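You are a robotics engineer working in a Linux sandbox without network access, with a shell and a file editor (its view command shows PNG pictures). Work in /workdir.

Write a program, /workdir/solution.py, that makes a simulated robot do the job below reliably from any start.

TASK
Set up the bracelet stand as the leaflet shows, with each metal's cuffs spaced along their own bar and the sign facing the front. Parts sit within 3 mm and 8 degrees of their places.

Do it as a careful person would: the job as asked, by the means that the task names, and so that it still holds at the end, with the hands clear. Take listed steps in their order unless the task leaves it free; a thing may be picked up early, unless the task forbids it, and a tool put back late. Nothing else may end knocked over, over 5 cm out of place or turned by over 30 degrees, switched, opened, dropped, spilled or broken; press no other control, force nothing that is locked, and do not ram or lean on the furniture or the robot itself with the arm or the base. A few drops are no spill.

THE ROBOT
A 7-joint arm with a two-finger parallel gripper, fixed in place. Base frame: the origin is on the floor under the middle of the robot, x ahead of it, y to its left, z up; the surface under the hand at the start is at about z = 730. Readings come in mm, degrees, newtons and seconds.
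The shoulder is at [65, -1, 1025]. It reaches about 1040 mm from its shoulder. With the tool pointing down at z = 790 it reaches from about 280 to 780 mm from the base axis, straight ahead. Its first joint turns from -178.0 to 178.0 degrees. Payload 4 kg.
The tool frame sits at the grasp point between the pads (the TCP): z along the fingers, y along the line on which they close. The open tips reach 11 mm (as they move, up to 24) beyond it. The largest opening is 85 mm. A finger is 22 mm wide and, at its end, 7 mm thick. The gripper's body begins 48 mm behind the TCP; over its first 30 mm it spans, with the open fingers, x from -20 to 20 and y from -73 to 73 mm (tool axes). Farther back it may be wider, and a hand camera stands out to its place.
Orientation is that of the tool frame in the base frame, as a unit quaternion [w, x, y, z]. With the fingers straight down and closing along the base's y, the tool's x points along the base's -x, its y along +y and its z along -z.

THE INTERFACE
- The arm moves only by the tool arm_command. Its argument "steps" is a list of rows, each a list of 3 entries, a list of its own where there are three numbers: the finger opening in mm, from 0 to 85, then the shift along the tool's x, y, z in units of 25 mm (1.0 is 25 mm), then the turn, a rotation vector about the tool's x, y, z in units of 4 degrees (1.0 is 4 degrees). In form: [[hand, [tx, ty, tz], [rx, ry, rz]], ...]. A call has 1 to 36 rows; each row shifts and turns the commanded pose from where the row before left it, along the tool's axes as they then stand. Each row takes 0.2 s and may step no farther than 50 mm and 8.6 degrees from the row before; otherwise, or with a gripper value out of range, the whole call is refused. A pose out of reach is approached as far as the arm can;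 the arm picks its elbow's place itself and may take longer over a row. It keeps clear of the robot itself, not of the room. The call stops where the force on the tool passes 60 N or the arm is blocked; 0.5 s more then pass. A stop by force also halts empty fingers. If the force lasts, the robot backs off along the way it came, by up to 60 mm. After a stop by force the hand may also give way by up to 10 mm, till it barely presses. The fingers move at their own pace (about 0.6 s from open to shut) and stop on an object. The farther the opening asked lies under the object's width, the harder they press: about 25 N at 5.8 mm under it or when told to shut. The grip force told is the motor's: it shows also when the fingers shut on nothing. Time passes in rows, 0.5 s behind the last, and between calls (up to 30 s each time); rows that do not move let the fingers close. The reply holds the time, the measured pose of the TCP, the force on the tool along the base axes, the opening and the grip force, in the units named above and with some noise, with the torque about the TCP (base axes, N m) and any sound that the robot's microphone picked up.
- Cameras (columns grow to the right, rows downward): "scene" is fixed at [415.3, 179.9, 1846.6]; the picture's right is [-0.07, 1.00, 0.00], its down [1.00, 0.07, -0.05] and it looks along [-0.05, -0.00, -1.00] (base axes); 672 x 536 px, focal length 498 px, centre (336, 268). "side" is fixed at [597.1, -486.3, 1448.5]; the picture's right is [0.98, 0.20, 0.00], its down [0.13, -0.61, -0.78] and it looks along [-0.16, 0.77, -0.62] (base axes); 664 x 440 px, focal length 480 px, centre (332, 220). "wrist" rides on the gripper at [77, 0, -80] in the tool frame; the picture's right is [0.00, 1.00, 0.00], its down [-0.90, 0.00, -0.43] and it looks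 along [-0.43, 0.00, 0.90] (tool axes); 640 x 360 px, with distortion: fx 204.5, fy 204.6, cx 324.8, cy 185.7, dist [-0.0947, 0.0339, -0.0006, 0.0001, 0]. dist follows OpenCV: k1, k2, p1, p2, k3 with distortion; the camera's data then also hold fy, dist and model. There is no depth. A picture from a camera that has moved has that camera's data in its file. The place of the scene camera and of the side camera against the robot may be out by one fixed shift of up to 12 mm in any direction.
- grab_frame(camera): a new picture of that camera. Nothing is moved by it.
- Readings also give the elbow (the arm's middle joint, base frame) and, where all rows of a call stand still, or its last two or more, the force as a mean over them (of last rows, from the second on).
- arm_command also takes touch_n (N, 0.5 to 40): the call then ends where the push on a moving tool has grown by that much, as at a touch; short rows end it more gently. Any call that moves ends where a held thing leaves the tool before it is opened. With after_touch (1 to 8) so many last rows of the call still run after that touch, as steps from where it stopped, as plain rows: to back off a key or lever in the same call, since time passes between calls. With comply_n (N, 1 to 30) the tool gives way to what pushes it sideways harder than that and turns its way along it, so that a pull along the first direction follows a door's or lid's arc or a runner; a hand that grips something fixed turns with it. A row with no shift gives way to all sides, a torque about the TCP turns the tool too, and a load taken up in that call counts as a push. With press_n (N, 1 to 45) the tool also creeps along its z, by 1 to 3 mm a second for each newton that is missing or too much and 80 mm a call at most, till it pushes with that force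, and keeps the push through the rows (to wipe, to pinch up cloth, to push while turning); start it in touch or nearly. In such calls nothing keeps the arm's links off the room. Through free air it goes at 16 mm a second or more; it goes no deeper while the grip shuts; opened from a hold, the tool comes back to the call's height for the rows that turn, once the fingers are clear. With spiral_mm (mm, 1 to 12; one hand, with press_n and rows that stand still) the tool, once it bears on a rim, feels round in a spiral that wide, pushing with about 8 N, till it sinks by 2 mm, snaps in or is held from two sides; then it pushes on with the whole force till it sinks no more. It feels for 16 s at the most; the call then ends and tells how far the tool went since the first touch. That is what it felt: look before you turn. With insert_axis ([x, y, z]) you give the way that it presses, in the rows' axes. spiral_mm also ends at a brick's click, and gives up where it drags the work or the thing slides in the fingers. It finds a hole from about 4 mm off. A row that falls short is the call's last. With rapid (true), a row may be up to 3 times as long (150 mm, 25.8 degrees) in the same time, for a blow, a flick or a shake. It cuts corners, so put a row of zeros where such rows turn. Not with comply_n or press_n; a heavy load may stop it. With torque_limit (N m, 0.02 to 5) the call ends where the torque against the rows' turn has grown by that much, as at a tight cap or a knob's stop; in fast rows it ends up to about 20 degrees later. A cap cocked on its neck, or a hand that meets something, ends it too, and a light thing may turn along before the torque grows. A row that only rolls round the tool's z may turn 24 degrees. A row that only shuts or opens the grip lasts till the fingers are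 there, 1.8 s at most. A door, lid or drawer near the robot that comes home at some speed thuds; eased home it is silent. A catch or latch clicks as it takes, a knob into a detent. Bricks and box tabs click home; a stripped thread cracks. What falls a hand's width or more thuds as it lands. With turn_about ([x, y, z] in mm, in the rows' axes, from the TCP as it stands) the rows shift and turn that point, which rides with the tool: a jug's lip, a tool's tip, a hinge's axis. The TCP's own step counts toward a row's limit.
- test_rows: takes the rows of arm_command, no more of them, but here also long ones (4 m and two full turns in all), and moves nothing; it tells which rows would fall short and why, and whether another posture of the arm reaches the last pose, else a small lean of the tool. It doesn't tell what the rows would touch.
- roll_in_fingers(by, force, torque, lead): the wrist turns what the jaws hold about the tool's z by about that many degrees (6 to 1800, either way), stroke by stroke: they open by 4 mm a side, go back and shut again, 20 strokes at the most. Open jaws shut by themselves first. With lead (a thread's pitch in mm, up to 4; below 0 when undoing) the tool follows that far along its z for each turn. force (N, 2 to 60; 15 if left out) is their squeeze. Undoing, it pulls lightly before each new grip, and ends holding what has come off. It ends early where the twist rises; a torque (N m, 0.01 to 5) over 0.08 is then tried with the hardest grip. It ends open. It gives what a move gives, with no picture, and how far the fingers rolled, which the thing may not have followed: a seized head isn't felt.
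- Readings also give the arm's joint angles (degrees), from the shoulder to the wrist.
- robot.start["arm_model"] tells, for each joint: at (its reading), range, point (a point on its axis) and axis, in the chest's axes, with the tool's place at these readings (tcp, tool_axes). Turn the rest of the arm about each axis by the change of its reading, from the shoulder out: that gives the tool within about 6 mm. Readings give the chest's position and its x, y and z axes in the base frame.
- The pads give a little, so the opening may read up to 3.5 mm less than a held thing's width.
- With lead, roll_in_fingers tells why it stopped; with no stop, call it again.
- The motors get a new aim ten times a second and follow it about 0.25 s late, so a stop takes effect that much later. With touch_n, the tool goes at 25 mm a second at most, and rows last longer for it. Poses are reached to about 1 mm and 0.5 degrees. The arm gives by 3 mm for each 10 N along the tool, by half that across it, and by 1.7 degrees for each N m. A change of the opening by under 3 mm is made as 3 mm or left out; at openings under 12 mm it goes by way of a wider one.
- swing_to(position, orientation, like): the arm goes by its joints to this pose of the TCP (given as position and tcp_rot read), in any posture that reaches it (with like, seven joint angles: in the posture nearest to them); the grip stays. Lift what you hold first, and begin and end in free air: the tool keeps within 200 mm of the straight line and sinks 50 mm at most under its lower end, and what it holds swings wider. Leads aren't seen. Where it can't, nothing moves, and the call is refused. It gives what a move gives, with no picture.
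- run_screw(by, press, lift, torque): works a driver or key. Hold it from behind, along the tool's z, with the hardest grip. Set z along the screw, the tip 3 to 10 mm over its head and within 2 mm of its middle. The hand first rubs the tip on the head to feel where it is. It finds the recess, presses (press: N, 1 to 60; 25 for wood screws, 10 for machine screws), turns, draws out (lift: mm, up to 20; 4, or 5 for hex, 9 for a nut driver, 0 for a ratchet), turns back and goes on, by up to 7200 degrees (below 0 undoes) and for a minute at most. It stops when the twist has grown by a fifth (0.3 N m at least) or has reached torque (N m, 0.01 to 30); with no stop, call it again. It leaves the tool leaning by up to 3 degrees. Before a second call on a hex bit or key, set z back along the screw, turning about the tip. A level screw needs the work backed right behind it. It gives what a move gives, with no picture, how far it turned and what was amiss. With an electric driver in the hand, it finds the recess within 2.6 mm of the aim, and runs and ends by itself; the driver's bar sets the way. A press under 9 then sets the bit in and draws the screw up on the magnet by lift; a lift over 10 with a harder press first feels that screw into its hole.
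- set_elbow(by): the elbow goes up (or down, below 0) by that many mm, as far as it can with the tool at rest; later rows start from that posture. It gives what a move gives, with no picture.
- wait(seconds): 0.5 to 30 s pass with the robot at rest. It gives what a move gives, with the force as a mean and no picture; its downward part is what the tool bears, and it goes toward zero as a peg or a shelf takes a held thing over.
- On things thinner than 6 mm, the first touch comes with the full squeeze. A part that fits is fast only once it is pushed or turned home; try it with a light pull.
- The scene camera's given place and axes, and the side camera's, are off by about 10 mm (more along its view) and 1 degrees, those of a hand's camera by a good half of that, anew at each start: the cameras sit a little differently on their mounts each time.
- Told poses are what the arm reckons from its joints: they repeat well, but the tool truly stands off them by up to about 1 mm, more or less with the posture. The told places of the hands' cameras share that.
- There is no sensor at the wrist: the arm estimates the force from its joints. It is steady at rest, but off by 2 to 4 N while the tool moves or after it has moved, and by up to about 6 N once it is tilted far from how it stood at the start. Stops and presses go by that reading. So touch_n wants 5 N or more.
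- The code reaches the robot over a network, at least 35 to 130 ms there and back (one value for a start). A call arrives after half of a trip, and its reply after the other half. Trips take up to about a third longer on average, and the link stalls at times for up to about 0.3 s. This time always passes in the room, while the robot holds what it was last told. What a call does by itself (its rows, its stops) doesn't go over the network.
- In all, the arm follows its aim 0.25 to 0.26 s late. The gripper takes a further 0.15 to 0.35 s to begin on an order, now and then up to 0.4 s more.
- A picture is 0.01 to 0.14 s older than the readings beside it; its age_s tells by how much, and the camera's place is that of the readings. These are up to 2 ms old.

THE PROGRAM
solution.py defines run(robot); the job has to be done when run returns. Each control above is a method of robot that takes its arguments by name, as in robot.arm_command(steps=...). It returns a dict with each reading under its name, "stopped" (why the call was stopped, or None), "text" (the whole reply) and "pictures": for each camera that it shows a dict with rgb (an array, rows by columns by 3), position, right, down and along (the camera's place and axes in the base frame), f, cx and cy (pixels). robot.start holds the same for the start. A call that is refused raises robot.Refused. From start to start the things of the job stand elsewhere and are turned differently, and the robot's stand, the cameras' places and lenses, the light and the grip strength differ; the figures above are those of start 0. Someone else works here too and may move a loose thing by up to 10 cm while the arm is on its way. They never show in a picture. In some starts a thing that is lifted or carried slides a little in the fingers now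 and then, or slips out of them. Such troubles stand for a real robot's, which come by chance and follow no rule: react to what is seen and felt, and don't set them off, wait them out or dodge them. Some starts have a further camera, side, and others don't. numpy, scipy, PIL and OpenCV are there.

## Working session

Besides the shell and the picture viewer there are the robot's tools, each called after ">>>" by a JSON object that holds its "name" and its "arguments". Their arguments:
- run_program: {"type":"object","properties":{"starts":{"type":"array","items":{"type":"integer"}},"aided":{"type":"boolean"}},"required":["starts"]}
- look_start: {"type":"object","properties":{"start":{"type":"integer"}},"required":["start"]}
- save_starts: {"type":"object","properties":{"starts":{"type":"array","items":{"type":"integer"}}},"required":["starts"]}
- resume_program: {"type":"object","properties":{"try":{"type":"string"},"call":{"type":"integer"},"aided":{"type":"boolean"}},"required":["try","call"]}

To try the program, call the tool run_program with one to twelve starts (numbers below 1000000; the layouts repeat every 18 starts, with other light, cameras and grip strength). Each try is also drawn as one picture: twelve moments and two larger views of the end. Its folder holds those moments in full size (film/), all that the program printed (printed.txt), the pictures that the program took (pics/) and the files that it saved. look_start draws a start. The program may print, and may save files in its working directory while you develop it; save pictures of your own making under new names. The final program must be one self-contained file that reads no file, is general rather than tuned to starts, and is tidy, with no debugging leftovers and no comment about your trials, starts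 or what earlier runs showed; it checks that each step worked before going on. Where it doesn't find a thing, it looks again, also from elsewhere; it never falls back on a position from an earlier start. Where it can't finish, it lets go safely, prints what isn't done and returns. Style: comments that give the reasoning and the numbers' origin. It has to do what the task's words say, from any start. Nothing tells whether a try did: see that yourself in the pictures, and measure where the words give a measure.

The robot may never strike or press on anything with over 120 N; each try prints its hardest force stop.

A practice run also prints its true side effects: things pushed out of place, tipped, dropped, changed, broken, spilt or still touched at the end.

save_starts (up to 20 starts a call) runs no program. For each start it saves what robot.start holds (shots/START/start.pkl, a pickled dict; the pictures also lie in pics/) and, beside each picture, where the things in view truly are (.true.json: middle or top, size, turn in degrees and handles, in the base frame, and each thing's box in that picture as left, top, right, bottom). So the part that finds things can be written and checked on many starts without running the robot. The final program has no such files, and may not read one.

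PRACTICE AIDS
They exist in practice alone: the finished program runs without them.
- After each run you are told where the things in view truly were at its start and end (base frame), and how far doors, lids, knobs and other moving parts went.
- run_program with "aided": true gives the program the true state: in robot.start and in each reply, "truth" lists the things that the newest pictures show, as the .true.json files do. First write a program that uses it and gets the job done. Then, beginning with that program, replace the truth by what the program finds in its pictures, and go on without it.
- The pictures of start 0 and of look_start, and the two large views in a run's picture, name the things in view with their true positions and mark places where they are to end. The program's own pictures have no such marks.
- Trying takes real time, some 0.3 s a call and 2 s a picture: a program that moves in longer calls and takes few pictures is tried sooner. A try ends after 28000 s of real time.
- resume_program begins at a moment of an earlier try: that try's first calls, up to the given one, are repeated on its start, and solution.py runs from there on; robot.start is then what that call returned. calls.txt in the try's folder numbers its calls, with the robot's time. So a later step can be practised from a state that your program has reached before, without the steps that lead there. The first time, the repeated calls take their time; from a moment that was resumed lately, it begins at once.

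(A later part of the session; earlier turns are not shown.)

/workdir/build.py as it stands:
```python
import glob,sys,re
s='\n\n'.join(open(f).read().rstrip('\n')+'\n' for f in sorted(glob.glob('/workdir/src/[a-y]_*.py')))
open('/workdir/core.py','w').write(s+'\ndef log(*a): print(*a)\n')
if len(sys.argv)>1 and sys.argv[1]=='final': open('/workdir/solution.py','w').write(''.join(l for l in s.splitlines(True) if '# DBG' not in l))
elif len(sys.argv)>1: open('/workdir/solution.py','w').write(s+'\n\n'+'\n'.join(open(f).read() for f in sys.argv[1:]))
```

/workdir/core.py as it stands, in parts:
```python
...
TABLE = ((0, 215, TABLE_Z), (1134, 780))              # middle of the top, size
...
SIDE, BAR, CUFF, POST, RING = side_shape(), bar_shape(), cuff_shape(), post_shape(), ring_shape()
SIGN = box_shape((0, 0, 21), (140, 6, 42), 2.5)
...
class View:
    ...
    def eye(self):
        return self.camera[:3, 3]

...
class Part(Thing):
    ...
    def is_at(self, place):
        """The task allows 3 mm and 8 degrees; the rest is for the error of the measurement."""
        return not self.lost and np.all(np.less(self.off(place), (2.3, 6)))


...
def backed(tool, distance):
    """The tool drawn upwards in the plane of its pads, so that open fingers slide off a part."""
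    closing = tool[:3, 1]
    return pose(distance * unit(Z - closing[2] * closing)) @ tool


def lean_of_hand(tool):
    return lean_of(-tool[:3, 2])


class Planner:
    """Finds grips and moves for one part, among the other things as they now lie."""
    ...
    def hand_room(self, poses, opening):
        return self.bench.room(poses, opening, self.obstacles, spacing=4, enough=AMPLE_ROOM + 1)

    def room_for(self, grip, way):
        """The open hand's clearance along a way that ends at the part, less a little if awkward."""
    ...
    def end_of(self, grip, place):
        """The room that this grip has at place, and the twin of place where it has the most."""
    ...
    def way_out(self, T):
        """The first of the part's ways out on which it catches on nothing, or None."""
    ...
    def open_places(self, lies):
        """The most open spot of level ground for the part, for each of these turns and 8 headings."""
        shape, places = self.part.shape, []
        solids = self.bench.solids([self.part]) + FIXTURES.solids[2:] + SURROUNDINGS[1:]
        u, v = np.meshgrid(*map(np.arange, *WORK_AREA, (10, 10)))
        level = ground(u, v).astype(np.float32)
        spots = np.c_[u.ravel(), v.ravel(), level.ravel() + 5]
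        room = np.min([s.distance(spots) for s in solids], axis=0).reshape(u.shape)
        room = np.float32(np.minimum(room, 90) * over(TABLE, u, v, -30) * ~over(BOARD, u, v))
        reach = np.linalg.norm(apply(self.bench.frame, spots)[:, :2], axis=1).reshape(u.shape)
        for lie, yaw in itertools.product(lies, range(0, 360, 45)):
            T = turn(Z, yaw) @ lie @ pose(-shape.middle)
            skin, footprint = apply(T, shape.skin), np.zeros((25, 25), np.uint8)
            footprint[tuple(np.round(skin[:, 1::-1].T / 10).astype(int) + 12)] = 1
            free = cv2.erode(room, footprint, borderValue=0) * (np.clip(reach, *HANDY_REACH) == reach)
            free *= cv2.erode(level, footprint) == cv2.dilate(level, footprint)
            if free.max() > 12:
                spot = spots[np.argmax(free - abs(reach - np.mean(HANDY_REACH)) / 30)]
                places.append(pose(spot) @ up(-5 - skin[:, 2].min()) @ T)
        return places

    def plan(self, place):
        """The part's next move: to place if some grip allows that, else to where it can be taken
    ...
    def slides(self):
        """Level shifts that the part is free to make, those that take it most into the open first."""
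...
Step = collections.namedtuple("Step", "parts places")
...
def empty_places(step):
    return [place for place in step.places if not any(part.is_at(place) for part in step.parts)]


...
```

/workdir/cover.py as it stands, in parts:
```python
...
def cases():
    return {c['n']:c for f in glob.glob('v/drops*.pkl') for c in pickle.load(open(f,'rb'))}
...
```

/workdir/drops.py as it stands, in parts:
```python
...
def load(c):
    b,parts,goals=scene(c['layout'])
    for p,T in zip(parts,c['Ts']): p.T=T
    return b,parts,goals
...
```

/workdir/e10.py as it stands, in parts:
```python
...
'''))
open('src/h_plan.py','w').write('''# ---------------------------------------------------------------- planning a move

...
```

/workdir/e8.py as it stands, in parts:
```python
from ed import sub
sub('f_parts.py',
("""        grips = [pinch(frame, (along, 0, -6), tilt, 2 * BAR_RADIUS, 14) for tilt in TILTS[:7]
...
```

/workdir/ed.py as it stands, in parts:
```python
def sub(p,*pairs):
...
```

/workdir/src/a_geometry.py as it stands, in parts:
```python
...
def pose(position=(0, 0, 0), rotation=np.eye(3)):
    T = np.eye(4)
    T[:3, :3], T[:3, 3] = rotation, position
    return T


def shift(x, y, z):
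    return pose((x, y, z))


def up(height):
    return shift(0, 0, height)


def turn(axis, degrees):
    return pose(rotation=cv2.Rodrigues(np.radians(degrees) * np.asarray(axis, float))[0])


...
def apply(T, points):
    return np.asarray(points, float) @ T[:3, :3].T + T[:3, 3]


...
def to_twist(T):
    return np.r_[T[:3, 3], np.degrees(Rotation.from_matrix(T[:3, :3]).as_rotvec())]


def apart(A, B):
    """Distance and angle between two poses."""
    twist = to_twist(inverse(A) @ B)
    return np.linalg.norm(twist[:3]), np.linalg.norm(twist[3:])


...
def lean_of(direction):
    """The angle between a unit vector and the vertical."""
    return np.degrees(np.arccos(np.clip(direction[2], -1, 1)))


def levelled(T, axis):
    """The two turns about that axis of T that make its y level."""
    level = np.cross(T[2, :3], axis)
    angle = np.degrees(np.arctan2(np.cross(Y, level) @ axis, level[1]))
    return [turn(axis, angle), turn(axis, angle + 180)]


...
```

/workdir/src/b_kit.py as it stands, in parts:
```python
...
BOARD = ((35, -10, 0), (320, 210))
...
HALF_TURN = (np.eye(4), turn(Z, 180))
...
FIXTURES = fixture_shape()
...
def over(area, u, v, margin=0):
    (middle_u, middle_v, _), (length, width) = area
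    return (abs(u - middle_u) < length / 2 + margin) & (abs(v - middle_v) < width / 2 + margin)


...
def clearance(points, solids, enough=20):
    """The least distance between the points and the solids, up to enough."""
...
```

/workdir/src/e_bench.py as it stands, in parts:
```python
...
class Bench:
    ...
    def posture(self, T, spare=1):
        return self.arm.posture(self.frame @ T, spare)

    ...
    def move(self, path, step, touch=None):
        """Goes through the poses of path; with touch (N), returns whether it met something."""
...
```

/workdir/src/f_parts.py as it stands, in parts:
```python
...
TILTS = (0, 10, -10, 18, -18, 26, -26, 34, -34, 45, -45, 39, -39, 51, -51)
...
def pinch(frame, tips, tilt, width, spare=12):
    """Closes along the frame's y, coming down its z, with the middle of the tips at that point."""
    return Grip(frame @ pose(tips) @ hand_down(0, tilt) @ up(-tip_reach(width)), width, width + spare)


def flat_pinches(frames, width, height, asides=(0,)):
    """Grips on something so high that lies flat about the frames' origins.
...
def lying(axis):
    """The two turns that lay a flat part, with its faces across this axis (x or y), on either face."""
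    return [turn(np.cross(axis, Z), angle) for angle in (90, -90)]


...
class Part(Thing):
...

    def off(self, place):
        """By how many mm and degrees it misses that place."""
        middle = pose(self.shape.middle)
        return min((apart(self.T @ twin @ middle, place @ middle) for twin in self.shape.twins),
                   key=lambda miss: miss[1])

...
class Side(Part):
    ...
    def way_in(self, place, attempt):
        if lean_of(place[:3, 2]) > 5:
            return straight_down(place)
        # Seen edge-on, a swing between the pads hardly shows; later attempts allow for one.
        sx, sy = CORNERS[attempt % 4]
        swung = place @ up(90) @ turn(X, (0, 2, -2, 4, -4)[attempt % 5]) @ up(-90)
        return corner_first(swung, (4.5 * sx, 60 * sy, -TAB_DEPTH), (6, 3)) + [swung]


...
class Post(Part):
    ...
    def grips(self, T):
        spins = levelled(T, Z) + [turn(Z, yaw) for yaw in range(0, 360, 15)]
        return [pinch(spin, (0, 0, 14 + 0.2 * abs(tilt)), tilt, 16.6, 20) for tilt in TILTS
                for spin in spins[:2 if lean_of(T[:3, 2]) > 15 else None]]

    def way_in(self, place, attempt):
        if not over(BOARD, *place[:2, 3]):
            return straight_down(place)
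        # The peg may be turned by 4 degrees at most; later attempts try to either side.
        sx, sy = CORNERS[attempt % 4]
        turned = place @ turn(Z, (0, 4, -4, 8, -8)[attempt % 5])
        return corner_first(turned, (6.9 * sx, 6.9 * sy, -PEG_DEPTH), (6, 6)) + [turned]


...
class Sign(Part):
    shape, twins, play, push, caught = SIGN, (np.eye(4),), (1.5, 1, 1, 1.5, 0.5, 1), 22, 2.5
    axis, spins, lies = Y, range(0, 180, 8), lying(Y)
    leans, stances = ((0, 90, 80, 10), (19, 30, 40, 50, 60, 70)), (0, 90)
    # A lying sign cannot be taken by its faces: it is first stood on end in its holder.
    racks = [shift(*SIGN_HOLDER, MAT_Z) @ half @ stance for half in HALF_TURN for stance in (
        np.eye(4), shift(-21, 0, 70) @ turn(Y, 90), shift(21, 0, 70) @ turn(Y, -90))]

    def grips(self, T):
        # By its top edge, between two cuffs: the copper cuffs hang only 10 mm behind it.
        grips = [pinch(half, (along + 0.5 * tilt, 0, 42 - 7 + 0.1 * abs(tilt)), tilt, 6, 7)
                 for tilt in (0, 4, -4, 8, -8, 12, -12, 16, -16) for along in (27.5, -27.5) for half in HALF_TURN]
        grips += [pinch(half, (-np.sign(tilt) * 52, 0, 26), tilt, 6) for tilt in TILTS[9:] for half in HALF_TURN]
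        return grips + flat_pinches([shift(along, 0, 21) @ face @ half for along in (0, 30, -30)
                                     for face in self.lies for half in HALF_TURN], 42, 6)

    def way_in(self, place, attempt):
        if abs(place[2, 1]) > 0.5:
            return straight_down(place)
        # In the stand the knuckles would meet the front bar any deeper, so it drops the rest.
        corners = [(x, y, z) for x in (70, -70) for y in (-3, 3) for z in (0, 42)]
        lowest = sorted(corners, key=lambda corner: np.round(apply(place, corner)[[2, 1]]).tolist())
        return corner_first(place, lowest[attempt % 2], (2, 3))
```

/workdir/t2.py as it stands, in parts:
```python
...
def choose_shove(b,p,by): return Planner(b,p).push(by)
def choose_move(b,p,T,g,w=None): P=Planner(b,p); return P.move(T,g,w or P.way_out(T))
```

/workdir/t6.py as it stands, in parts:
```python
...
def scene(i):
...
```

```bash
cd /workdir && cat > e11.py <<'EOF'
from ed import sub
sub('f_parts.py',
('''    def off(self, place):
        """By how many''','''    def is_slot(self, place):
        return clearance(apply(place, self.shape.skin), FIXTURES.solids, 0) < -3

    def off(self, place):
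        """By how many'''),
("        if lean_of(place[:3, 2]) > 5:\n","        if not self.is_slot(place):\n"),
("        if not over(BOARD, *place[:2, 3]):\n","        if not self.is_slot(place):\n"),
("        if abs(place[2, 1]) > 0.5:\n","        if not self.is_slot(place):\n"),
("axis, spins, lies = Y, range(0, 180, 8), lying(Y)","axis, spins, lies = Y, range(0, 180, 8), [np.eye(4)] + lying(Y)"),
("""        spins = levelled(T, Z) + [turn(Z, yaw) for yaw in range(0, 360, 15)]
        return [pinch(spin, (0, 0, 14 + 0.2 * abs(tilt)), tilt, 16.6, 20) for tilt in TILTS
                for spin in spins[:2 if lean_of(T[:3, 2]) > 15 else None]]
""","""        # By its shaft, just over the flange; if it lies, also across the shaft.
        spins = levelled(T, Z)
        if lean_of(T[:3, 2]) < 15:
            spins += [turn(Z, yaw) for yaw in range(0, 360, 15)]
        grips = [pinch(spin, (0, 0, 14 + 0.2 * abs(tilt)), tilt, 16.6, 20) for tilt in TILTS for spin in spins]
        return grips + [pinch(spin, (4 * np.sign(tilt), 0, 27), tilt, 16.6, 12) for spin in spins[:2]
                        for tilt in (90, -90, 70, -70, 110, -110, 130, -130)]
"""))
EOF
python3 e11.py && python3 build.py && export OMP_NUM_THREADS=1; (python3 cover.py 6:280:7 > v/c0.txt &  python3 cover.py 4:280:7 > v/c1.txt; wait); cat v/c0.txt v/c1.txt | cut -c1-200
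```

```text
6 L 8  17sign [-235.9  -89.7   -5.5  -99.   -10.3   12.2] 4.3 4.2 4.6 2s
13 L 16  17sign [-234.   -89.3   -5.5  -94.3   25.1  -28.6] 4.4 4.3 4.2 4.6 9s
20 L 16  17sign [-234.4 -121.    -5.   -89.   -15.4   15.4] 4.6 4.3 4.2 4.6 9s
27 L 0  17sign [-247.   -86.4  -15.   -90.    -3.2    3.2] shove110 4.2 -0.7 4.5 14s
34 L 1  17sign [-200.5  -74.8  -15.   -90.    -3.1    3.1] 1.8 4.1 4.6 2s
41 L 11  FAIL 17sign [  -544.3  -1030.2 -35807.9    100.9    -44.      32.3]  9s
48 L 2  17sign [-213.  -101.8   -3.7  -92.7  -32.9   38. ] 4.3 4.2 4.5 2s
55 L 17 late FAIL 17sign [ -65.1 -124.4  -13.7  102.2   -4.    -5. ]  10s
62 L 8 late 17sign [-147.2 -111.9   -5.1  109.4   -8.3  -11.8] 4.2 4.2 4.7 2s
69 L 0  FAIL 17sign [-238.  -115.4   -9.5  110.    -0.5   -0.8]  13s
76 L 10 late 17sign [-110.2 -121.8    2.5  114.9  -33.2  -34.6] 4.3 4.2 4.6 2s
83 L 13  17sign [-227.  -100.5   -1.1  106.9   18.6   26.2] 4.3 4.2 4.6 3s
90 L 11  17sign [-225.7  -86.1   -5.9  -96.2  -17.9   20.5] 4.2 4.2 4.7 5s
97 L 2  17sign [-240.7 -106.5   -8.    -0.     0.     1.4] 4.5 0s
104 L 12  FAIL 17sign [  -304.9   -454.7 -29255.4    109.6    -44.6     93.1]  10s
111 L 8  17sign [-230.6 -116.2   -6.8  110.5    4.2    6.1] 4.1 -0.9 4.6 2s
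118 L 7  17sign [-235.7  -93.9   -4.8  -99.8  -10.    11.9] 4.3 4.2 4.6 3s
125 L 8  17sign [-238.1 -100.3   -8.     0.    -0.    -1.8] 4.6 0s
132 L 15 late 17sign [   2.  -101.3   -0.     0.     0.     6.3] 4.5 0s
139 L 7 late FAIL 17sign [  17.3 -122.3  -12.9  104.6    1.4    1.8]  12s
146 L 15 late 17sign [-190.9  -75.4   -0.9   90.    -3.2    2.1] 4.4 4.4 4.2 4.5 8s
153 L 12  17sign [-232.6 -100.6   -3.5  -99.6   13.7  -16.5] 4.2 4.2 4.6 2s
160 L 1 late FAIL 17sign [ -62.  -120.3  -12.2  105.3    1.7    2.3]  11s
167 L 13  17sign [-230.7  -88.1  -15.   -90.     0.2   -0.2] shove110 4.2 4.2 4.6 14s
174 L 6 late FAIL 17sign [ -10.2 -122.2  -13.   104.    -2.2   -2.9]  9s
181 L 12  17sign [-232.1 -103.1   -8.    -0.     0.     5.6] 4.6 0s
188 L 7 late 13c [ 56.  -62.   45.9   0.1   0.    8.7] nudge | FAIL 17sign [   5.2 -158.6  -23.9  -72.4   -0.5    0.4]  12s
195 L 4  17sign [-221.   -67.8   -7.6  -92.9   24.9  -27.5] 4.1 4.1 4.5 2s
202 L 3 late 17sign [  -1.5 -101.4   -0.     0.    -0.    -6.7] 4.7 0s
209 L 12 late FAIL 17sign [  -132.4   -843.5 -25791.4    -25.2    -76.8    -50.2]  11s
216 L 17 late 17sign [-179.5  -82.8   -4.9  -89.7   -4.8   -8.2] shove59 4.2 4.2 4.6 5s
223 L 6  17sign [-237.2 -125.8   -9.3  104.8  -16.4  -21.9] 4.4 4.4 4.2 4.5 9s
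230 L 10  17sign [-233.3 -104.    -3.4  -90.8   38.1  -44.1] 4.3 4.3 4.2 4.6 10s
237 L 14 late 17sign [-187.7  -88.2   -5.5  -89.6  -38.1   42.9] 4.3 -0.9 4.5 2s
244 L 17  17sign [-224.3  -97.9   -4.2  -95.4  -24.5   28.4] 4.3 4.2 4.6 3s
251 L 1  17sign [-239.  -103.2   -8.     0.    -0.    -1.4] 4.6 0s
258 L 9  17sign [-225.2 -103.4   -8.    -0.     0.    -3.2] 4.5 0s
265 L 13 late FAIL 17sign [-155.9 -144.9  -24.8  -47.2    1.    -2.3]  17s
272 L 1  17sign [-234.4 -104.9   -8.    -0.    -0.    -4.8] 4.6 0s
279 L 10  17sign [-234.4  -81.8   -5.  -103.6    7.9   -6.2] -0.3 4.2 4.6 3s
4 L 13  14p [110.7 274.1 -10.7 -38.4  97.8 -40.4] shove35 4.2 3s
11 L 2  FAIL 14p [ 251.8   87.    -1.7  -12.5 -113.9   76.2]  2s
18 L 16  14p [ 121.9 -145.9  -14.     0.     0.    10.7] 4.5 0s
25 L 9  14p [-129.7  234.   -14.     0.     0.    14.8] 4.6 0s
32 L 15  14p [ 92.9 228.1 -10.7 -69.9  74.1   2.2] 4.6 4.1 0s
39 L 17 late 14p [161.  -72.   16.3  70.8  82.3 -57.3] 4.1 0s
46 L 9  14p [-147.2  236.7  -12.   -19.5  -93.2  -40.8] 4.5 4.3 1s
53 L 13  14p [ 56.1 224.1 -10.7  59.7 102.2  84.9] 4.7 -1.5 1s
60 L 3  14p [-27.4 232.9 -10.7 112.2 -15.9 -72.9] 2.3 0s
67 L 14  14p [246.8 205.5 -10.7  43.1  96.2  42.7] -0.3 4.2 0s
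74 L 3  14p [ 17.3 174.1  -5.    0.    0.    6.3] 4.7 0s
81 L 1 late 14p [168.7 -74.   16.3 101.7  28.3 -43.1] 4.4 4.1 1s
88 L 9 late 14p [-125.5  205.7  -12.7   69.4   55.5  -84.2] 4.6 0s
95 L 8  14p [239.8 -34.9  -5.    0.    0.   13.1] 4.5 0s
102 L 7  14p [-155.4  205.7  -12.7   67.7  -43.7   35.9] 4.4 4.2 0s
109 L 9  14p [-59.6 218.1 -10.7 -87.2 -84.9 -91.3] 4.5 4.2 1s
116 L 4  14p [ 220.  -163.1  -10.7   42.7  101.2   62. ] 2.5 4.3 0s
123 L 0 late 14p [159.3 -46.9  13.    0.   -0.  -87.3] 4.5 0s
130 L 13  14p [ 82.  156.   -5.    0.    0.   13.6] 4.7 0s
137 L 8 late 14p [159.  -62.   16.3  94.8 -47.1 -44.7] 3.7 4.1 0s
144 L 5  14p [-17.6 171.3  -5.    0.   -0.  -13.3] 4.8 0s
151 L 13  14p [ 77.9 167.8  -5.    0.    0.   17.3] 4.7 0s
158 L 7 late 14p [ 163.   -14.6   16.3  -48.7 -128.1 -111.1] 4.5 4.1 0s
165 L 10  14p [207.3 126.1  -1.7 117.3  -3.  -82.6] shove110 4.4 4.1 2s
172 L 6  14p [215.8 185.7  -1.7 -66.  -87.1  60. ] 4.1 0s
179 L 17  14p [165.9 122.2  -5.1  61.8   2.2   0.3] 4.8 4.1 0s
186 L 0  14p [188.6 109.3  -1.7  98.  -70.3 -89.3] shove100 4.2 2s
193 L 11  14p [-151.4  242.8  -10.7  122.1  -57.6  109.2] -1.2 4.6 0s
200 L 0 late 14p [ 172.4   -0.    16.3 -118.2  -54.5  103.8] 4.4 4.2 0s
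207 L 1  FAIL 14p [   277.5   -558.5 -26549.8     30.3    -21.      88.8]  1s
214 L 0  14p [399.5 205.9 -10.7 121.2 -26.5 -95.3] shove110 4.2 3s
221 L 6  14p [ 223.   203.1  -10.7 -105.   -21.9  -51.6] -1.4 4.1 1s
228 L 11  14p [-169.1  232.7  -10.7  -30.7   97.2    6.4] shove90 4.5 4.1 3s
235 L 12  14p [ -62.   204.4  -10.7 -101.9    1.8   -3.6] 4.6 4.1 0s
242 L 13  14p [ 64.9 160.9  -4.8   0.5 -65.    7.2] -0.9 0s
249 L 12 late 14p [228.5 -76.7  -1.7  48.8 -98.9  63.4] shove10 -1.1 0.0 2s
256 L 7  14p [-139.7  228.   -11.9  -90.6  -19.8    0.6] 4.5 4.2 1s
263 L 15  14p [ 33.5 214.1 -10.7 -59.6 -85.4  34.2] 4.5 4.1 1s
270 L 10 late 14p [131.3 155.8  -1.7 103.1 -10.5 -30.6] 4.5 -0.6 4.8 1s
277 L 1  FAIL 14p [   254.5   -547.2 -27302.7     25.7     -4.6     59.8]  1s
```

```bash
cd /workdir && cat > e12.py <<'EOF'
from ed import sub
sub('f_parts.py',
("""        return grips + flat_pinches([shift(along, 0, 21) @ face @ half for along in (0, 30, -30)
                                     for face in self.lies for half in HALF_TURN], 42, 6)
""","""        # Lying, across its width; less deep if it slopes, for the sake of the lower finger.
        frames = [shift(along, 0, 21) @ face @ half
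                  for along in (0, 30, -30) for face in lying(Y) for half in HALF_TURN]
        return grips + flat_pinches(frames, 42, 6) + flat_pinches(frames, 42, 3)
"""))
EOF
python3 e12.py && python3 build.py && export OMP_NUM_THREADS=1; ( (python3 cover.py 55 69 139 160 174 188 265 27 167; python3 cover.py 0:280:7; python3 cover.py 1:280:7;  python3 cover.py 5:280:7) > v/c0.txt &  (python3 cover.py 2:280:7; python3 cover.py 3:280:7) > v/c1.txt; wait); head -9 v/c0.txt | cut -c1-200; echo; tail -n +10 v/c0.txt | cat - v/c1.txt | grep "FAIL" | cut -c1-250; wc -l v/c0.txt v/c1.txt
```

```text
55 L 17 late 17sign [ -65.1 -124.4  -13.7  102.2   -4.    -5. ] -1.0 4.2 4.6 2s
69 L 0  FAIL 17sign [-238.  -115.4   -9.5  110.    -0.5   -0.8]  15s
139 L 7 late FAIL 17sign [  17.3 -122.3  -12.9  104.6    1.4    1.8]  14s
160 L 1 late FAIL 17sign [ -62.  -120.3  -12.2  105.3    1.7    2.3]  15s
174 L 6 late FAIL 17sign [ -10.2 -122.2  -13.   104.    -2.2   -2.9]  14s
188 L 7 late 13c [ 56.  -62.   45.9   0.1   0.    8.7] nudge | FAIL 17sign [   5.2 -158.6  -23.9  -72.4   -0.5    0.4]  17s
265 L 13 late FAIL 17sign [-155.9 -144.9  -24.8  -47.2    1.    -2.3]  20s
27 L 0  17sign [-247.   -86.4  -15.   -90.    -3.2    3.2] shove110 4.2 -0.7 4.5 19s
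167 L 13  17sign [-230.7  -88.1  -15.   -90.     0.2   -0.2] shove110 4.2 4.2 4.6 16s

42 L 1  FAIL 1s [-337.3   80.8   -3.5    7.5  -89.8    7.5]  | 3b [-224.2   60.    -6.    -8.3   -8.3   89.7] shove95 4.7 | 4b [-248.6   59.6   -5.8   99.1   99.    43.9] 4.2 13s
77 L 1  FAIL 1s [-367.1   76.9    0.2   -0.8 -100.1   -1. ] shove40 | 3b [-224.2   60.    -6.    -8.3   -8.3   89.7] 4.7 12s
84 L 11 late 1s [-154.5   66.3   10.7  -38.6  -84.   -38.5] 4.1 | 2b [-137.    58.9   -6.   107.1  107.1   34. ] shove70 4.1 | 3b [-164.7   59.2   -5.8  -69.3  -69.2   69.4] 4.8 | 4b [-260.9   60.    -6.    59.3   59.3   75.1] 4.8 | FAIL 14p [-198.4 
112 L 3  FAIL 0s [-290.3   78.9   -5.1   -8.   -46.2  -17.8]  | 4b [-249.3   60.3   -5.8   91.6   90.    51.5] 4.4 2s
119 L 7  FAIL 1s [-355.8   67.2    3.1   -3.  -101.6   -3.7] shove55 | 3b [-224.2   60.    -6.    -8.3   -8.3   89.7] 4.7 13s
133 L 9  FAIL 1s [-369.6   98.2   -0.4    0.4  -99.8    0.4] shove75 | 3b [-224.2   60.    -6.    -8.3   -8.3   89.7] 4.6 12s
147 L 1  FAIL 1s [-369.8   61.3   -0.7    7.9  -98.4    9.2] shove25 | 3b [-224.2   60.    -6.    -8.3   -8.3   89.7] 4.7 10s
161 L 17  0s [-214.5  102.8   10.6    3.6   89.9   -3.7] 4.3 | FAIL 2b [-154.2   60.    -5.8   46.9   47.    80.6]  | 3b [-189.1   59.7   -5.8  119.6  116.6   17.1] 4.7 | 4b [-243.3   60.5   -5.8  116.6  117.    19.8] 4.7 4s
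196 L 4  FAIL 1s [-400.6   67.5   -5.1    7.4  -96.8    8.3]  | 3b [-224.2   60.    -6.    -8.3   -8.3   89.7] 4.6 1s
210 L 4  FAIL 1s [-243.7   72.1   10.6  -18.7   88.6   18.6] shove59 | 2b [-153.4   60.    -5.9   50.5   50.6   79.3] shove90 4.5 | 3b [-183.8   60.1   -5.9 -127.1 -127.1    0.5] 4.7 | 4b [-238.2   60.1   -5.9 -125.4 -125.5    4.1] 4.6 21s
217 L 13 late FAIL 1s [-92.4  -1.6   4.5   8.4  89.7  -8.4]  | 3b [-224.2   60.    -6.    -8.3   -8.3   89.7] 4.6 6s
224 L 14  FAIL 1s [-282.5   95.5    6.5  -54.7   70.9   45.7]  | 3b [-191.2   60.4   -5.9  107.2  107.2   33.8] 4.5 | 4b [-256.8   59.9   -5.8   76.    74.9   64.2] 4.6 5s
273 L 2  FAIL 0s [-232.2   70.8   12.4   -2.6  -98.3   -3.1] shove100 | 2b [-161.9   60.    -6.    19.    18.9   88.5] shove85 4.6 | 3b [-189.2   60.7   -5.8  112.8  112.5   26.4] 4.5 | 4b [-243.1   59.7   -5.9  116.3  115.8   21. ] 4.6 13s
26 L 15 late FAIL 15r [109.6  45.5   9.8  15.3  89.3  20.1]  6s
82 L 12  FAIL 15r [358.3 176.6  -8.2 -34.5  91.   66.7] shove45 11s
271 L 17 late FAIL 16r [   125.1   -650.8 -33928.7    127.7     10.6    -20.1]  2s
37 L 2 late FAIL 10c [  37.6    9.9    6.5 -125.1   -4.6 -125.1]  16s
72 L 17  FAIL 5c [ 340.4   22.4   19.3 -170.9   -0.6    0.5]  1s
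79 L 1 late FAIL 5c [  66.7   22.8    6.5 -104.7   37.2  104.7]  13s
86 L 17  FAIL 6c [ 309.8  140.2   10.6 -112.6  100.6  -32.9]  | 10c [338.8 128.9  17.4  -4.9  -1.2  -5.2] 4.4 4s
135 L 8  FAIL 7c [    55.1   -987.4 -29097.2    173.3    -30.2     13.5]  14s
149 L 5  FAIL 7c [ 352.   357.8    1.5 -144.4   13.6   -4.3]  16s
275 L 3 late FAIL 12c [ 274.9  118.3    7.4 -101.   -42.1  -31.5] shove15 8s
87 L 11  FAIL 10c [274.9 114.9 -11.5 116.5 -20.3 116.5]  3s
241 L 8 late FAIL 5c [232.3  -9.  -11.5  39.9 -83.4  39.9]  | 14p [229.7  -1.   -4.4 -64.1 -39.   72.9] 1.7 4.8 1s
  129 v/c0.txt
   80 v/c1.txt
  209 total
```

```bash
cd /workdir && cat > t43.py <<'EOF'
from cover import *
C=cases()
for n in map(int,sys.argv[1:]):
    c=C[n]; b,parts,goals=load(c); k=c['k']; p,g=parts[k],goals[k]; P=Planner(b,p); w=P.way_out(p.T)
    print('case',n,'L',c['layout'],k,to_twist(p.T),'way out',w is not None)
    for gr in p.grips(p.T):
        tool=p.T@gr.T
        if lean_of_hand(tool)<57 and w:
            way=[on@gr.T for on in w[::-1]]+[backed(tool,by) for by in (p.overlook,20,0)]
            print(f'w{gr.width:.0f} l{lean_of_hand(tool):.0f} {"P" if b.posture(tool) is None else ""}{P.hand_room(way[:-1],gr.opening):.1f}/{P.room_for(gr,way):.1f}/{P.end_of(gr,g)[0]:.1f}',end=' | ')
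    print()
    S=P.open_places(p.lies); print(' stops',[(T[:2,3].round().tolist(),int(P.move(T,g,P.way_out(T)) is not None),int(P.move(p.T,T,w) is not None)) for T in S])
EOF
OMP_NUM_THREADS=1 python3 t43.py 42 196 112 224 | cut -c1-1500
```

```text
case 42 L 1 1 [-337.3   80.8   -3.5    7.5  -89.8    7.5] way out True
w54 l0 5.0/4.6/-inf | w54 l0 -15.2/-inf/-inf | w54 l10 -19.6/-inf/-inf | w54 l10 0.8/0.4/-inf | w54 l10 5.0/4.5/-inf | w54 l10 -19.6/-inf/-inf | w54 l18 P-20.0/-inf/-inf | w54 l18 5.0/4.6/-inf | w54 l18 5.0/4.5/-inf | w54 l18 P-20.0/-inf/-inf | w54 l26 P-19.9/-inf/-inf | w54 l26 5.0/4.5/-inf | w54 l26 5.0/4.5/-inf | w54 l26 P-19.9/-inf/-inf | w54 l34 P-19.8/-inf/-inf | w54 l34 5.0/4.4/-inf | w54 l34 5.0/4.5/-inf | w54 l34 P-19.9/-inf/4.2 | w54 l45 P-19.9/-inf/1.0 | w54 l45 5.0/4.3/-inf | w54 l45 5.0/4.5/-inf | w54 l45 P-19.9/-inf/4.2 | w54 l39 P-20.0/-inf/2.0 | w54 l39 5.0/4.4/-inf | w54 l39 5.0/4.5/-inf | w54 l39 P-20.0/-inf/4.2 | w54 l51 P-20.0/-inf/4.6 | w54 l51 5.0/4.3/-inf | w54 l51 5.0/-inf/-inf | w54 l51 P-19.9/-inf/4.3 | w70 l0 5.0/4.9/-inf | w70 l0 P5.0/-inf/-inf | w70 l10 5.0/4.8/-inf | w70 l10 P5.0/-inf/-inf | w70 l10 5.0/4.9/-inf | w70 l10 5.0/4.3/-inf | w70 l18 5.0/4.7/-inf | w70 l18 P5.0/-inf/-inf | w70 l18 5.0/4.9/-inf | w70 l18 5.0/4.4/-inf | w70 l26 P5.0/-inf/-inf | w70 l26 P5.0/-inf/-inf | w70 l26 5.0/4.8/-inf | w70 l26 P5.0/-inf/-inf | w70 l34 P5.0/-inf/-inf | w70 l34 P5.0/-inf/-inf | w70 l34 5.0/-inf/-inf | w70 l34 P5.0/-inf/-inf | w70 l45 P5.0/-inf/-inf | w70 l45 P5.0/-inf/-inf | w70 l45 P5.0/-inf/-inf | w70 l45 P5.0/-inf/-inf | w70 l39 P5.0/-inf/-inf | w70 l39 P5.0/-inf/-inf | w70 l39 P5.0/-inf/-inf | w70 l39 P5.0/-inf/-inf | w70 l51 P5.0/-inf/-inf | w70 l51 P5.0/-inf/-inf | w70 l51 P5.0/-inf/-inf | w70 l51 P5.0/-inf/-inf | 
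 stops []
case 196 L 4 1 [-400.6   67.5   -5.1    7.4  -96.8    8.3] way out True
w54 l7 P-20.0/-inf/-inf | w54 l7 P-20.0/-inf/-inf | w54 l17 P-20.0/-inf/-inf | w54 l3 P-19.9/-inf/-inf | w54 l3 P-19.5/-inf/-inf | w54 l17 P-20.0/-inf/-inf | w54 l25 P-20.0/-inf/-inf | w54 l11 P-20.0/-inf/-inf | w54 l11 P-16.8/-inf/-inf | w54 l25 P-20.0/-inf/-inf | w54 l33 P-20.0/-inf/-inf | w54 l19 P-19.6/-inf/-inf | w54 l19 P-2.7/-inf/-inf | w54 l33 P-20.0/-inf/-inf | w54 l41 P-20.0/-inf/-inf | w54 l27 P-19.7/-inf/-inf | w54 l27 P5.0/-inf/-inf | w54 l41 P-20.0/-inf/4.2 | w54 l52 P-20.0/-inf/1.0 | w54 l38 -7.5/-inf/-inf | w54 l38 5.0/4.4/-inf | w54 l52 P-20.0/-inf/4.3 | w54 l46 P-20.0/-inf/2.0 | w54 l32 -19.7/-inf/-inf | w54 l32 5.0/4.4/-inf | w54 l46 P-20.0/-inf/4.2 | w54 l44 5.0/4.4/-inf | w54 l44 5.0/-inf/-inf | w70 l7 5.0/4.8/-inf | w70 l7 5.0/4.4/-inf | w70 l11 5.0/4.8/-inf | w70 l13 5.0/4.3/-inf | w70 l13 5.0/4.8/-inf | w70 l11 5.0/4.4/-inf | w70 l18 5.0/4.7/-inf | w70 l20 P2.5/-inf/-inf | w70 l20 P2.5/-inf/-inf | w70 l18 5.0/4.4/-inf | w70 l26 5.0/4.6/-inf | w70 l28 P-3.1/-inf/-inf | w70 l28 P-3.1/-inf/-inf | w70 l26 5.0/4.4/-inf | w70 l33 5.0/4.4/-inf | w70 l36 P-7.4/-inf/-inf | w70 l36 P-7.4/-inf/-inf | w70 l33 5.0/4.5/-inf | w70 l44 5.0/4.3/-inf | w70 l47 P-10.8/-inf/-inf | w70 l47 P-10.8/-inf/-inf | w70 l44 5.0/4.6/-inf | w70 l38 5.0/4.4/-inf | w70 l41 P-9.3/-inf/-inf | w70 l41 P-9.3/-inf/-inf | w70 l38 5.0/4.5/-inf | w70 l50 5.0/4.2/-inf | w70 l53 P-11.5/-inf/-inf | w70 l53 P-11.5/-inf/-inf | w70 l50 5.0/-inf/-inf | 
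 stops []
case 112 L 3 0 [-290.3   78.9   -5.1   -8.   -46.2  -17.8] way out True
w9 l47 P-20.0/-inf/4.9 | w9 l47 P-20.0/-inf/-inf | w9 l47 P-20.0/-inf/4.9 | w9 l48 P-20.0/-inf/-inf | w9 l48 P-20.0/-inf/4.9 | w9 l47 P-20.0/-inf/-inf | w9 l49 P-20.0/-inf/4.8 | w9 l49 P-19.9/-inf/-inf | w9 l49 P-19.9/-inf/4.9 | w9 l49 P-20.0/-inf/4.3 | w9 l52 P-20.0/-inf/4.7 | w9 l52 P-19.8/-inf/-inf | w9 l52 P-19.8/-inf/-inf | w9 l52 P-20.0/-inf/4.4 | w9 l55 P-20.0/-inf/-inf | w9 l56 P-20.0/-inf/-inf | w9 l56 P-20.0/-inf/-inf | w9 l55 P-20.0/-inf/-inf | w54 l43 3.3/2.8/-inf | w54 l43 3.3/2.7/-inf | w54 l33 4.4/3.8/-inf | w54 l53 4.9/4.1/-inf | w54 l53 4.9/4.3/-inf | w54 l33 4.4/3.9/-inf | w54 l25 5.0/4.4/-inf | w54 l25 5.0/4.6/-inf | w54 l17 5.0/4.4/-inf | w54 l17 5.0/4.7/-inf | w54 l9 P5.0/-inf/-inf | w54 l9 P5.0/-inf/-inf | w54 l2 P5.0/-inf/4.5 | w54 l2 P5.0/-inf/4.3 | w54 l4 P5.0/-inf/-inf | w54 l4 P5.0/-inf/-inf | w54 l8 P2.6/-inf/4.6 | w54 l8 P2.6/-inf/4.3 | w70 l43 5.0/-0.9/-inf | w70 l43 5.0/-1.2/-inf | w70 l44 5.0/-0.8/-inf | w70 l44 5.0/-0.6/-inf | w70 l44 5.0/-0.1/-inf | w70 l44 5.0/-0.9/-inf | w70 l46 P5.0/-inf/-inf | w70 l46 5.0/-inf/-inf | w70 l46 5.0/-1.7/-inf | w70 l46 P5.0/-inf/-inf | w70 l49 P5.0/-inf/-inf | w70 l49 P5.0/-inf/-inf | w70 l49 5.0/-inf/-inf | w70 l49 P5.0/-inf/-inf | w70 l53 P5.0/-inf/-inf | w70 l53 P5.0/-inf/-inf | w70 l53 5.0/-inf/-inf | w70 l53 P5.0/-inf/-inf | w70 l55 P5.0/-inf/-inf | w70 l56 P4.7/-inf/-inf | w70 l56 4.7/-inf/-inf | w70 l55 P5.0/-inf/-inf | 
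 stops []
case 224 L 14 1 [-282.5   95.5    6.5  -54.7   70.9   45.7] way out True
w54 l10 P5.0/-inf/-inf | w54 l10 P5.0/-inf/-inf | w54 l16 P5.0/-inf/-inf | w54 l11 P5.0/-inf/-inf | w54 l11 P5.0/-inf/-inf | w54 l16 P5.0/-inf/-inf | w54 l23 5.0/4.6/-inf | w54 l17 P5.0/-inf/-inf | w54 l17 P5.0/-inf/-inf | w54 l23 5.0/4.4/-inf | w54 l31 5.0/4.5/-inf | w54 l24 P5.0/-inf/-inf | w54 l24 P5.0/-inf/-inf | w54 l31 5.0/4.4/-inf | w54 l38 5.0/4.5/-inf | w54 l32 P5.0/-inf/4.6 | w54 l32 P5.0/-inf/4.2 | w54 l38 5.0/4.4/-inf | w54 l49 5.0/4.3/-inf | w54 l42 P5.0/-inf/4.6 | w54 l42 P5.0/-inf/4.2 | w54 l49 5.0/4.4/-inf | w54 l43 5.0/4.4/-inf | w54 l36 P5.0/-inf/4.6 | w54 l36 P5.0/-inf/4.2 | w54 l43 5.0/4.4/-inf | w54 l55 5.0/4.3/-inf | w54 l48 P-0.2/-inf/4.6 | w54 l48 P-0.2/-inf/4.3 | w54 l55 5.0/-inf/-inf | w70 l10 5.0/4.4/-inf | w70 l10 5.0/4.8/-inf | w70 l19 5.0/4.3/-inf | w70 l4 5.0/4.8/-inf | w70 l4 5.0/4.4/-inf | w70 l19 5.0/4.8/-inf | w70 l27 5.0/4.3/-inf | w70 l10 5.0/4.8/-inf | w70 l10 5.0/4.4/-inf | w70 l27 5.0/4.8/-inf | w70 l35 5.0/-inf/-inf | w70 l17 5.0/4.7/-inf | w70 l17 5.0/4.4/-inf | w70 l35 5.0/-inf/-inf | w70 l43 P5.0/-inf/-inf | w70 l25 5.0/4.5/-inf | w70 l25 5.0/4.5/-inf | w70 l43 P5.0/-inf/-inf | w70 l54 P5.0/-inf/-inf | w70 l36 5.0/4.3/-inf | w70 l36 5.0/4.6/-inf | w70 l54 P5.0/-inf/-inf | w70 l48 P5.0/-inf/-inf | w70 l30 5.0/4.4/-inf | w70 l30 5.0/4.6/-inf | w70 l48 P5.0/-inf/-inf | w70 l42 5.0/4.2/-inf | w70 l42 5.0/4.7/-inf | 
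 stops []
```

```bash
cd /workdir && cat > e13.py <<'EOF'
from ed import sub
sub('h_plan.py',
("""        room = np.float32(np.minimum(room, 90) * over(TABLE, u, v, -30) * ~over(BOARD, u, v))
""","""        room = np.float32(np.minimum(room, 90) * over(TABLE, u, v, -30))
        if shape.radius < 80:                        # a small or thin part could drop into a slot
            room *= ~over(BOARD, u, v)
"""),("free.max() > 12","free.max() > 8"))
EOF
python3 e13.py && python3 build.py && python3 -c "
from core import *
print([round(s.radius) for s in (SIDE,BAR,CUFF,POST,RING,SIGN)])" && export OMP_NUM_THREADS=1; (python3 cover.py 0:140:7 > v/c0.txt &  python3 cover.py 140:280:7 > v/c1.txt; wait); cat v/c0.txt v/c1.txt | cut -c1-110
```

```text
[111, 112, 31, 39, 11, 73]
0 L 15  1s [-400.5   63.7   -5.1    6.2  -96.9    7.1] 4.6 4.1 | 3b [-224.2   60.    -6.    -8.3   -8.3   89.7
7 L 17  1s [-336.3   78.9   -2.5  -14.6   76.4   11.5] 4.4 | 3b [-224.2   60.    -6.    -8.3   -8.3   89.7] 4.
14 L 2  1s [-345.6   80.    -4.8   -6.3   76.2    4.8] 4.5 | 3b [-224.2   60.    -6.    -8.3   -8.3   89.7] 4.
21 L 5  1s [-364.1   75.1   -3.5  -72.9   66.9   72.9] 4.9 4.1 | 4b [-247.    60.5   -5.9  104.   104.4   37.8
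28 L 11  1s [-387.9   51.1   -3.5   10.   -97.    11.4] 4.6 4.1 | 3b [-224.2   60.    -6.    -8.3   -8.3   89.
35 L 1  0s [-305.5   82.2    5.2    4.5  -31.9  -12.6] 4.5 | 3b [-224.2   60.    -6.    -8.3   -8.3   89.7] 4.
42 L 1  1s [-337.3   80.8   -3.5    7.5  -89.8    7.5] 4.6 4.2 | 3b [-224.2   60.    -6.    -8.3   -8.3   89.7
49 L 0  0s [-252.1   81.2   10.5    1.7   90.    -1.7] 4.3 | 2b [-139.1   60.2   -5.8   99.4   99.2   43.3] 4.
56 L 6  1s [-373.7   80.    -1.7   37.5   78.   -33. ] 4.5 4.1 | 3b [-224.2   60.    -6.    -8.3   -8.3   89.7
63 L 8  1s [-257.9   67.8   10.5   -1.1   90.     1.1] 4.3 | 2b [-137.2   60.3   -6.   103.9  103.8   38.2] 4.
70 L 11 late 0s [-263.6   99.4   10.5    8.6   89.5   -8.8] 4.3 | 2b [-164.1   60.    -5.9    9.9   10.1   89.
77 L 1  1s [-367.1   76.9    0.2   -0.8 -100.1   -1. ] 4.5 4.2 | 3b [-224.2   60.    -6.    -8.3   -8.3   89.7
84 L 11 late 1s [-154.5   66.3   10.7  -38.6  -84.   -38.5] 4.1 | 2b [-137.    58.9   -6.   107.1  107.1   34.
91 L 13  0s [-213.1   71.1   10.6  -17.7   88.8   17.6] 4.3 | 2b [-137.    60.    -5.9  105.5  105.6   36. ] -
98 L 6  1s [-389.2   66.8   -3.7   24.7  -94.    27.9] 4.9 4.1 | 3b [-224.2   60.    -6.    -8.3   -8.3   89.7
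105 L 5  1s [-428.6   85.1   -8.9  -22.8  -95.2  -25.7] 4.4 4.1 | 3b [-224.2   60.    -6.    -8.3   -8.3   89.
112 L 3  0s [-290.3   78.9   -5.1   -8.   -46.2  -17.8] 4.1 4.2 | 4b [-249.3   60.3   -5.8   91.6   90.    51.
119 L 7  1s [-355.8   67.2    3.1   -3.  -101.6   -3.7] 4.4 4.1 | 3b [-224.2   60.    -6.    -8.3   -8.3   89.
126 L 5  0s [-314.8   73.5    2.8  -10.5  -30.   -12.4] 4.5 | 3b [-224.2   60.    -6.    -8.3   -8.3   89.7] 4
133 L 9  1s [-369.6   98.2   -0.4    0.4  -99.8    0.4] 4.3 4.2 | 3b [-224.2   60.    -6.    -8.3   -8.3   89.
140 L 11 late 1s [-206.6   52.2   10.6    0.4  -90.     0.5] 4.6 4.1 | 2b [-196.9   60.1   -5.9 -103.6 -103.  
147 L 1  1s [-369.8   61.3   -0.7    7.9  -98.4    9.2] 4.5 4.2 | 3b [-224.2   60.    -6.    -8.3   -8.3   89.
154 L 5 late 1s [-283.7   61.2   10.7  -49.   -80.1  -48.8] 4.6 4.1 | 2b [-179.7   60.    -6.   -47.   -47.   
161 L 17  0s [-214.5  102.8   10.6    3.6   89.9   -3.7] 4.3 | FAIL 2b [-154.2   60.    -5.8   46.9   47.    8
168 L 6 late 0s [-214.8   84.3   10.5    5.8  -89.9    5.9] 4.5 4.2 | 2b [-219.1   59.9   -6.    84.7   85.1  
175 L 13  1s [-195.3   88.1   10.6   33.5   85.4  -33.6] 4.1 | 2b [-137.    60.7   -5.9  106.6  106.6   34.6] 
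182 L 14  0s [-311.7   85.5   10.6  -25.8   87.4   25.6] 4.7 4.3 | 4b [-306.6   59.6   -5.8 -113.7 -113.7   25
189 L 7 late 0s [-181.    88.4   10.9  -18.4   92.6   19.1] 4.9 4.2 | 2b [-182.7   60.    -5.8  -56.2  -55.9  
196 L 4  1s [-400.6   67.5   -5.1    7.4  -96.8    8.3] 4.8 4.2 | 3b [-224.2   60.    -6.    -8.3   -8.3   89.
203 L 5  1s [-313.6   56.2    5.   -41.2   76.9   36.1] 4.3 | 3b [-197.5   60.2   -6.    87.2   87.1   55.7] 4
210 L 4  1s [-243.7   72.1   10.6  -18.7   88.6   18.6] 4.7 4.3 | 2b [-153.4   60.    -5.9   50.5   50.6   79.
217 L 13 late 1s [-92.4  -1.6   4.5   8.4  89.7  -8.4] 4.7 4.1 | 3b [-224.2   60.    -6.    -8.3   -8.3   89.7
224 L 14  1s [-282.5   95.5    6.5  -54.7   70.9   45.7] 4.6 4.2 | 3b [-191.2   60.4   -5.9  107.2  107.2   33
231 L 3  1s [-359.4   83.1   -1.6    1.    81.7   -1.2] 4.5 | 3b [-224.2   60.    -6.    -8.3   -8.3   89.7] 4
238 L 11  0s [-326.1   77.6    5.5   -0.    -0.    -5.9] 4.8 | 3b [-224.2   60.    -6.    -8.3   -8.3   89.7] 
245 L 17 late 0s [-198.4   72.1   12.5    3.4   93.4   -3.7] 4.3 | 3b [-230.2   59.7   -6.   -30.3  -30.3   86
252 L 15 late 1s [-248.7   70.1   10.5   -0.7  -90.    -0.7] 4.5 4.1 | 2b [-148.8   60.    -6.    61.7   61.7 
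259 L 3  1s [-353.    72.3   -1.2   -2.2   81.5    2.1] 4.5 | 3b [-224.2   60.    -6.    -8.3   -8.3   89.7] 3
266 L 7  0s [-251.7   79.6   10.5   -0.8   90.     0.8] 4.3 | 2b [-137.2   60.3   -5.9  104.5  104.5   37.3] 3
273 L 2  0s [-232.2   70.8   12.4   -2.6  -98.3   -3.1] 4.5 4.3 | 2b [-161.9   60.    -6.    19.    18.9   88.
```

```bash
cd /workdir && cat > cover.py <<'EOF'
from drops import *
import glob
def advance(b,spare,g,note):
    for p in spare:
        if isinstance(p,Cuff) and p.off(g)[0]<15 and choose_move(b,p,p.T,g,[up(2.5)@p.T]): note.append('nudge'); p.T=g; return True
        m=plan(b,p,g)
        if m: p.T=m.place; p.begun=True; note.append(f'{m.room:.1f}'); return True
    for p in spare:
        for by in slides(b,p):
            if choose_shove(b,p,by): p.T=pose(by)@p.T; note.append('shove%d'%np.linalg.norm(by)); return True
    return False
GROUPS=[(0,2),(2,5),(5,8),(8,11),(11,14),(14,15),(15,16),(16,17),(17,18)]
def test(c):
    b,parts,goals=load(c); _,kit,_=scene(c['layout']); k=c['k']; out=[]; t=time.time(); parts[k].begun=True
    for a,z in GROUPS:
        step=Step(parts[a:z],goals[a:z])
        odd=[p for p in step.parts if not any(p.is_at(g) for g in step.places) and not any(apart(p.T,x.T)[0]<3 and apart(p.T,x.T)[1]<9 for x in kit)]
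        if odd:
            note=[]; tw=[to_twist(p.T).round().astype(int).tolist() for p in odd]; ok=True
            for n in range(12):
                if not empty_places(step): break
                spare=sorted([p for p in step.parts if not any(p.is_at(g) for g in step.places)],key=lambda p: not p.begun)
                if not advance(b,spare,empty_places(step)[0],note): break
            out.append(f"{'FAIL ' if empty_places(step) else ''}{odd[0].name} {tw} {' '.join(note)}")
        for p,g in zip(step.parts,step.places): p.T=g
    print(c['n'],'L',c['layout'],'late' if c['late'] else '',' | '.join(out),f'{time.time()-t:.0f}s',flush=True)
def cases():
    return {c['n']:c for f in glob.glob('v/drops*.pkl') for c in pickle.load(open(f,'rb'))}
if __name__=='__main__':
    C=cases()
    for a in sys.argv[1:]:
        for n in (range(*map(int,a.split(':'))) if ':' in a else [int(a)]):
            if n in C and min(T[2,3] for T in C[n]['Ts'])>-100: test(C[n])
EOF
export OMP_NUM_THREADS=1; (python3 cover.py 0:140:7 1:140:7 > v/c0.txt &  python3 cover.py 140:280:7 141:280:7 > v/c1.txt; wait); cat v/c0.txt v/c1.txt | grep "FAIL\|shove\| -[01]\.[0-9]" | cut -c1-290
```

```text
21 L 5  s [[-364, 75, -3, -73, 67, 73]] 4.9 4.1 | b [[-247, 61, -6, 104, 104, 38]] 4.8 shove110 4.8 4.6 4s
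42 L 1  s [[-337, 81, -3, 8, -90, 8]] 4.6 4.2 | b [[-224, 60, -6, -8, -8, 90], [-249, 60, -6, 99, 99, 44]] 4.7 shove95 4.7 4.2 5s
70 L 11 late s [[-264, 99, 10, 9, 90, -9]] 4.3 4.9 | b [[-164, 60, -6, 10, 10, 90], [-208, 60, -6, 53, 52, 78], [-287, 60, -6, -35, -35, 85]] -1.4 4.9 4.5 0s
84 L 11 late s [[-154, 66, 11, -39, -84, -39]] 4.1 | b [[-137, 59, -6, 107, 107, 34], [-165, 59, -6, -69, -69, 69], [-261, 60, -6, 59, 59, 75]] 4.9 shove70 4.1 4.8 | FAIL p [[-198, 246, -11, -102, -9, -9]] shove59 12s
91 L 13  s [[-213, 71, 11, -18, 89, 18]] 4.3 4.8 | b [[-137, 60, -6, 106, 106, 36], [-182, 60, -6, -121, -121, 13], [-236, 60, -6, -120, -120, 15]] -0.1 4.6 4.6 0s
112 L 3  s [[-290, 79, -5, -8, -46, -18]] 4.1 4.2 4.8 | FAIL b [[-249, 60, -6, 92, 90, 51]] 4.7 9s
161 L 17  s [[-215, 103, 11, 4, 90, -4]] 4.3 4.9 | b [[-154, 60, -6, 47, 47, 81], [-189, 60, -6, 120, 117, 17], [-243, 61, -6, 117, 117, 20]] 4.5 shove109 4.5 4.7 9s
168 L 6 late s [[-215, 84, 11, 6, -90, 6]] 4.5 4.2 4.9 | b [[-219, 60, -6, 85, 85, 58], [-272, 60, -6, 94, 94, 49], [-307, 60, -6, -104, -104, 38]] 4.6 shove110 4.5 4.1 5s
175 L 13  s [[-195, 88, 11, 33, 85, -34]] 4.1 | b [[-137, 61, -6, 107, 107, 35], [-195, 60, -6, 94, 94, 49], [-221, 59, -6, -75, -75, 65]] 3.0 shove105 4.5 4.6 7s
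189 L 7 late s [[-181, 88, 11, -18, 93, 19]] 4.9 4.2 4.9 | b [[-183, 60, -6, -56, -56, 77], [-254, 58, -6, -114, -114, 25], [-287, 60, -6, -34, -34, 85]] 4.6 shove109 4.5 4.3 7s
203 L 5  s [[-314, 56, 5, -41, 77, 36]] 4.3 | FAIL b [[-197, 60, -6, 87, 87, 56], [-269, 60, -6, 29, 29, 87]] 4.5 8s
210 L 4  s [[-244, 72, 11, -19, 89, 19]] 4.7 4.3 | b [[-153, 60, -6, 51, 51, 79], [-184, 60, -6, -127, -127, 1], [-238, 60, -6, -125, -125, 4]] 4.6 shove90 4.5 4.6 8s
224 L 14  s [[-283, 95, 7, -55, 71, 46]] 4.6 4.2 | b [[-191, 60, -6, 107, 107, 34], [-257, 60, -6, 76, 75, 64]] 4.7 shove90 4.7 4.4 9s
273 L 2  s [[-232, 71, 12, -3, -98, -3]] 4.5 4.3 4.9 | b [[-162, 60, -6, 19, 19, 88], [-189, 61, -6, 113, 113, 26], [-243, 60, -6, 116, 116, 21]] 4.5 shove85 4.6 4.6 10s
```

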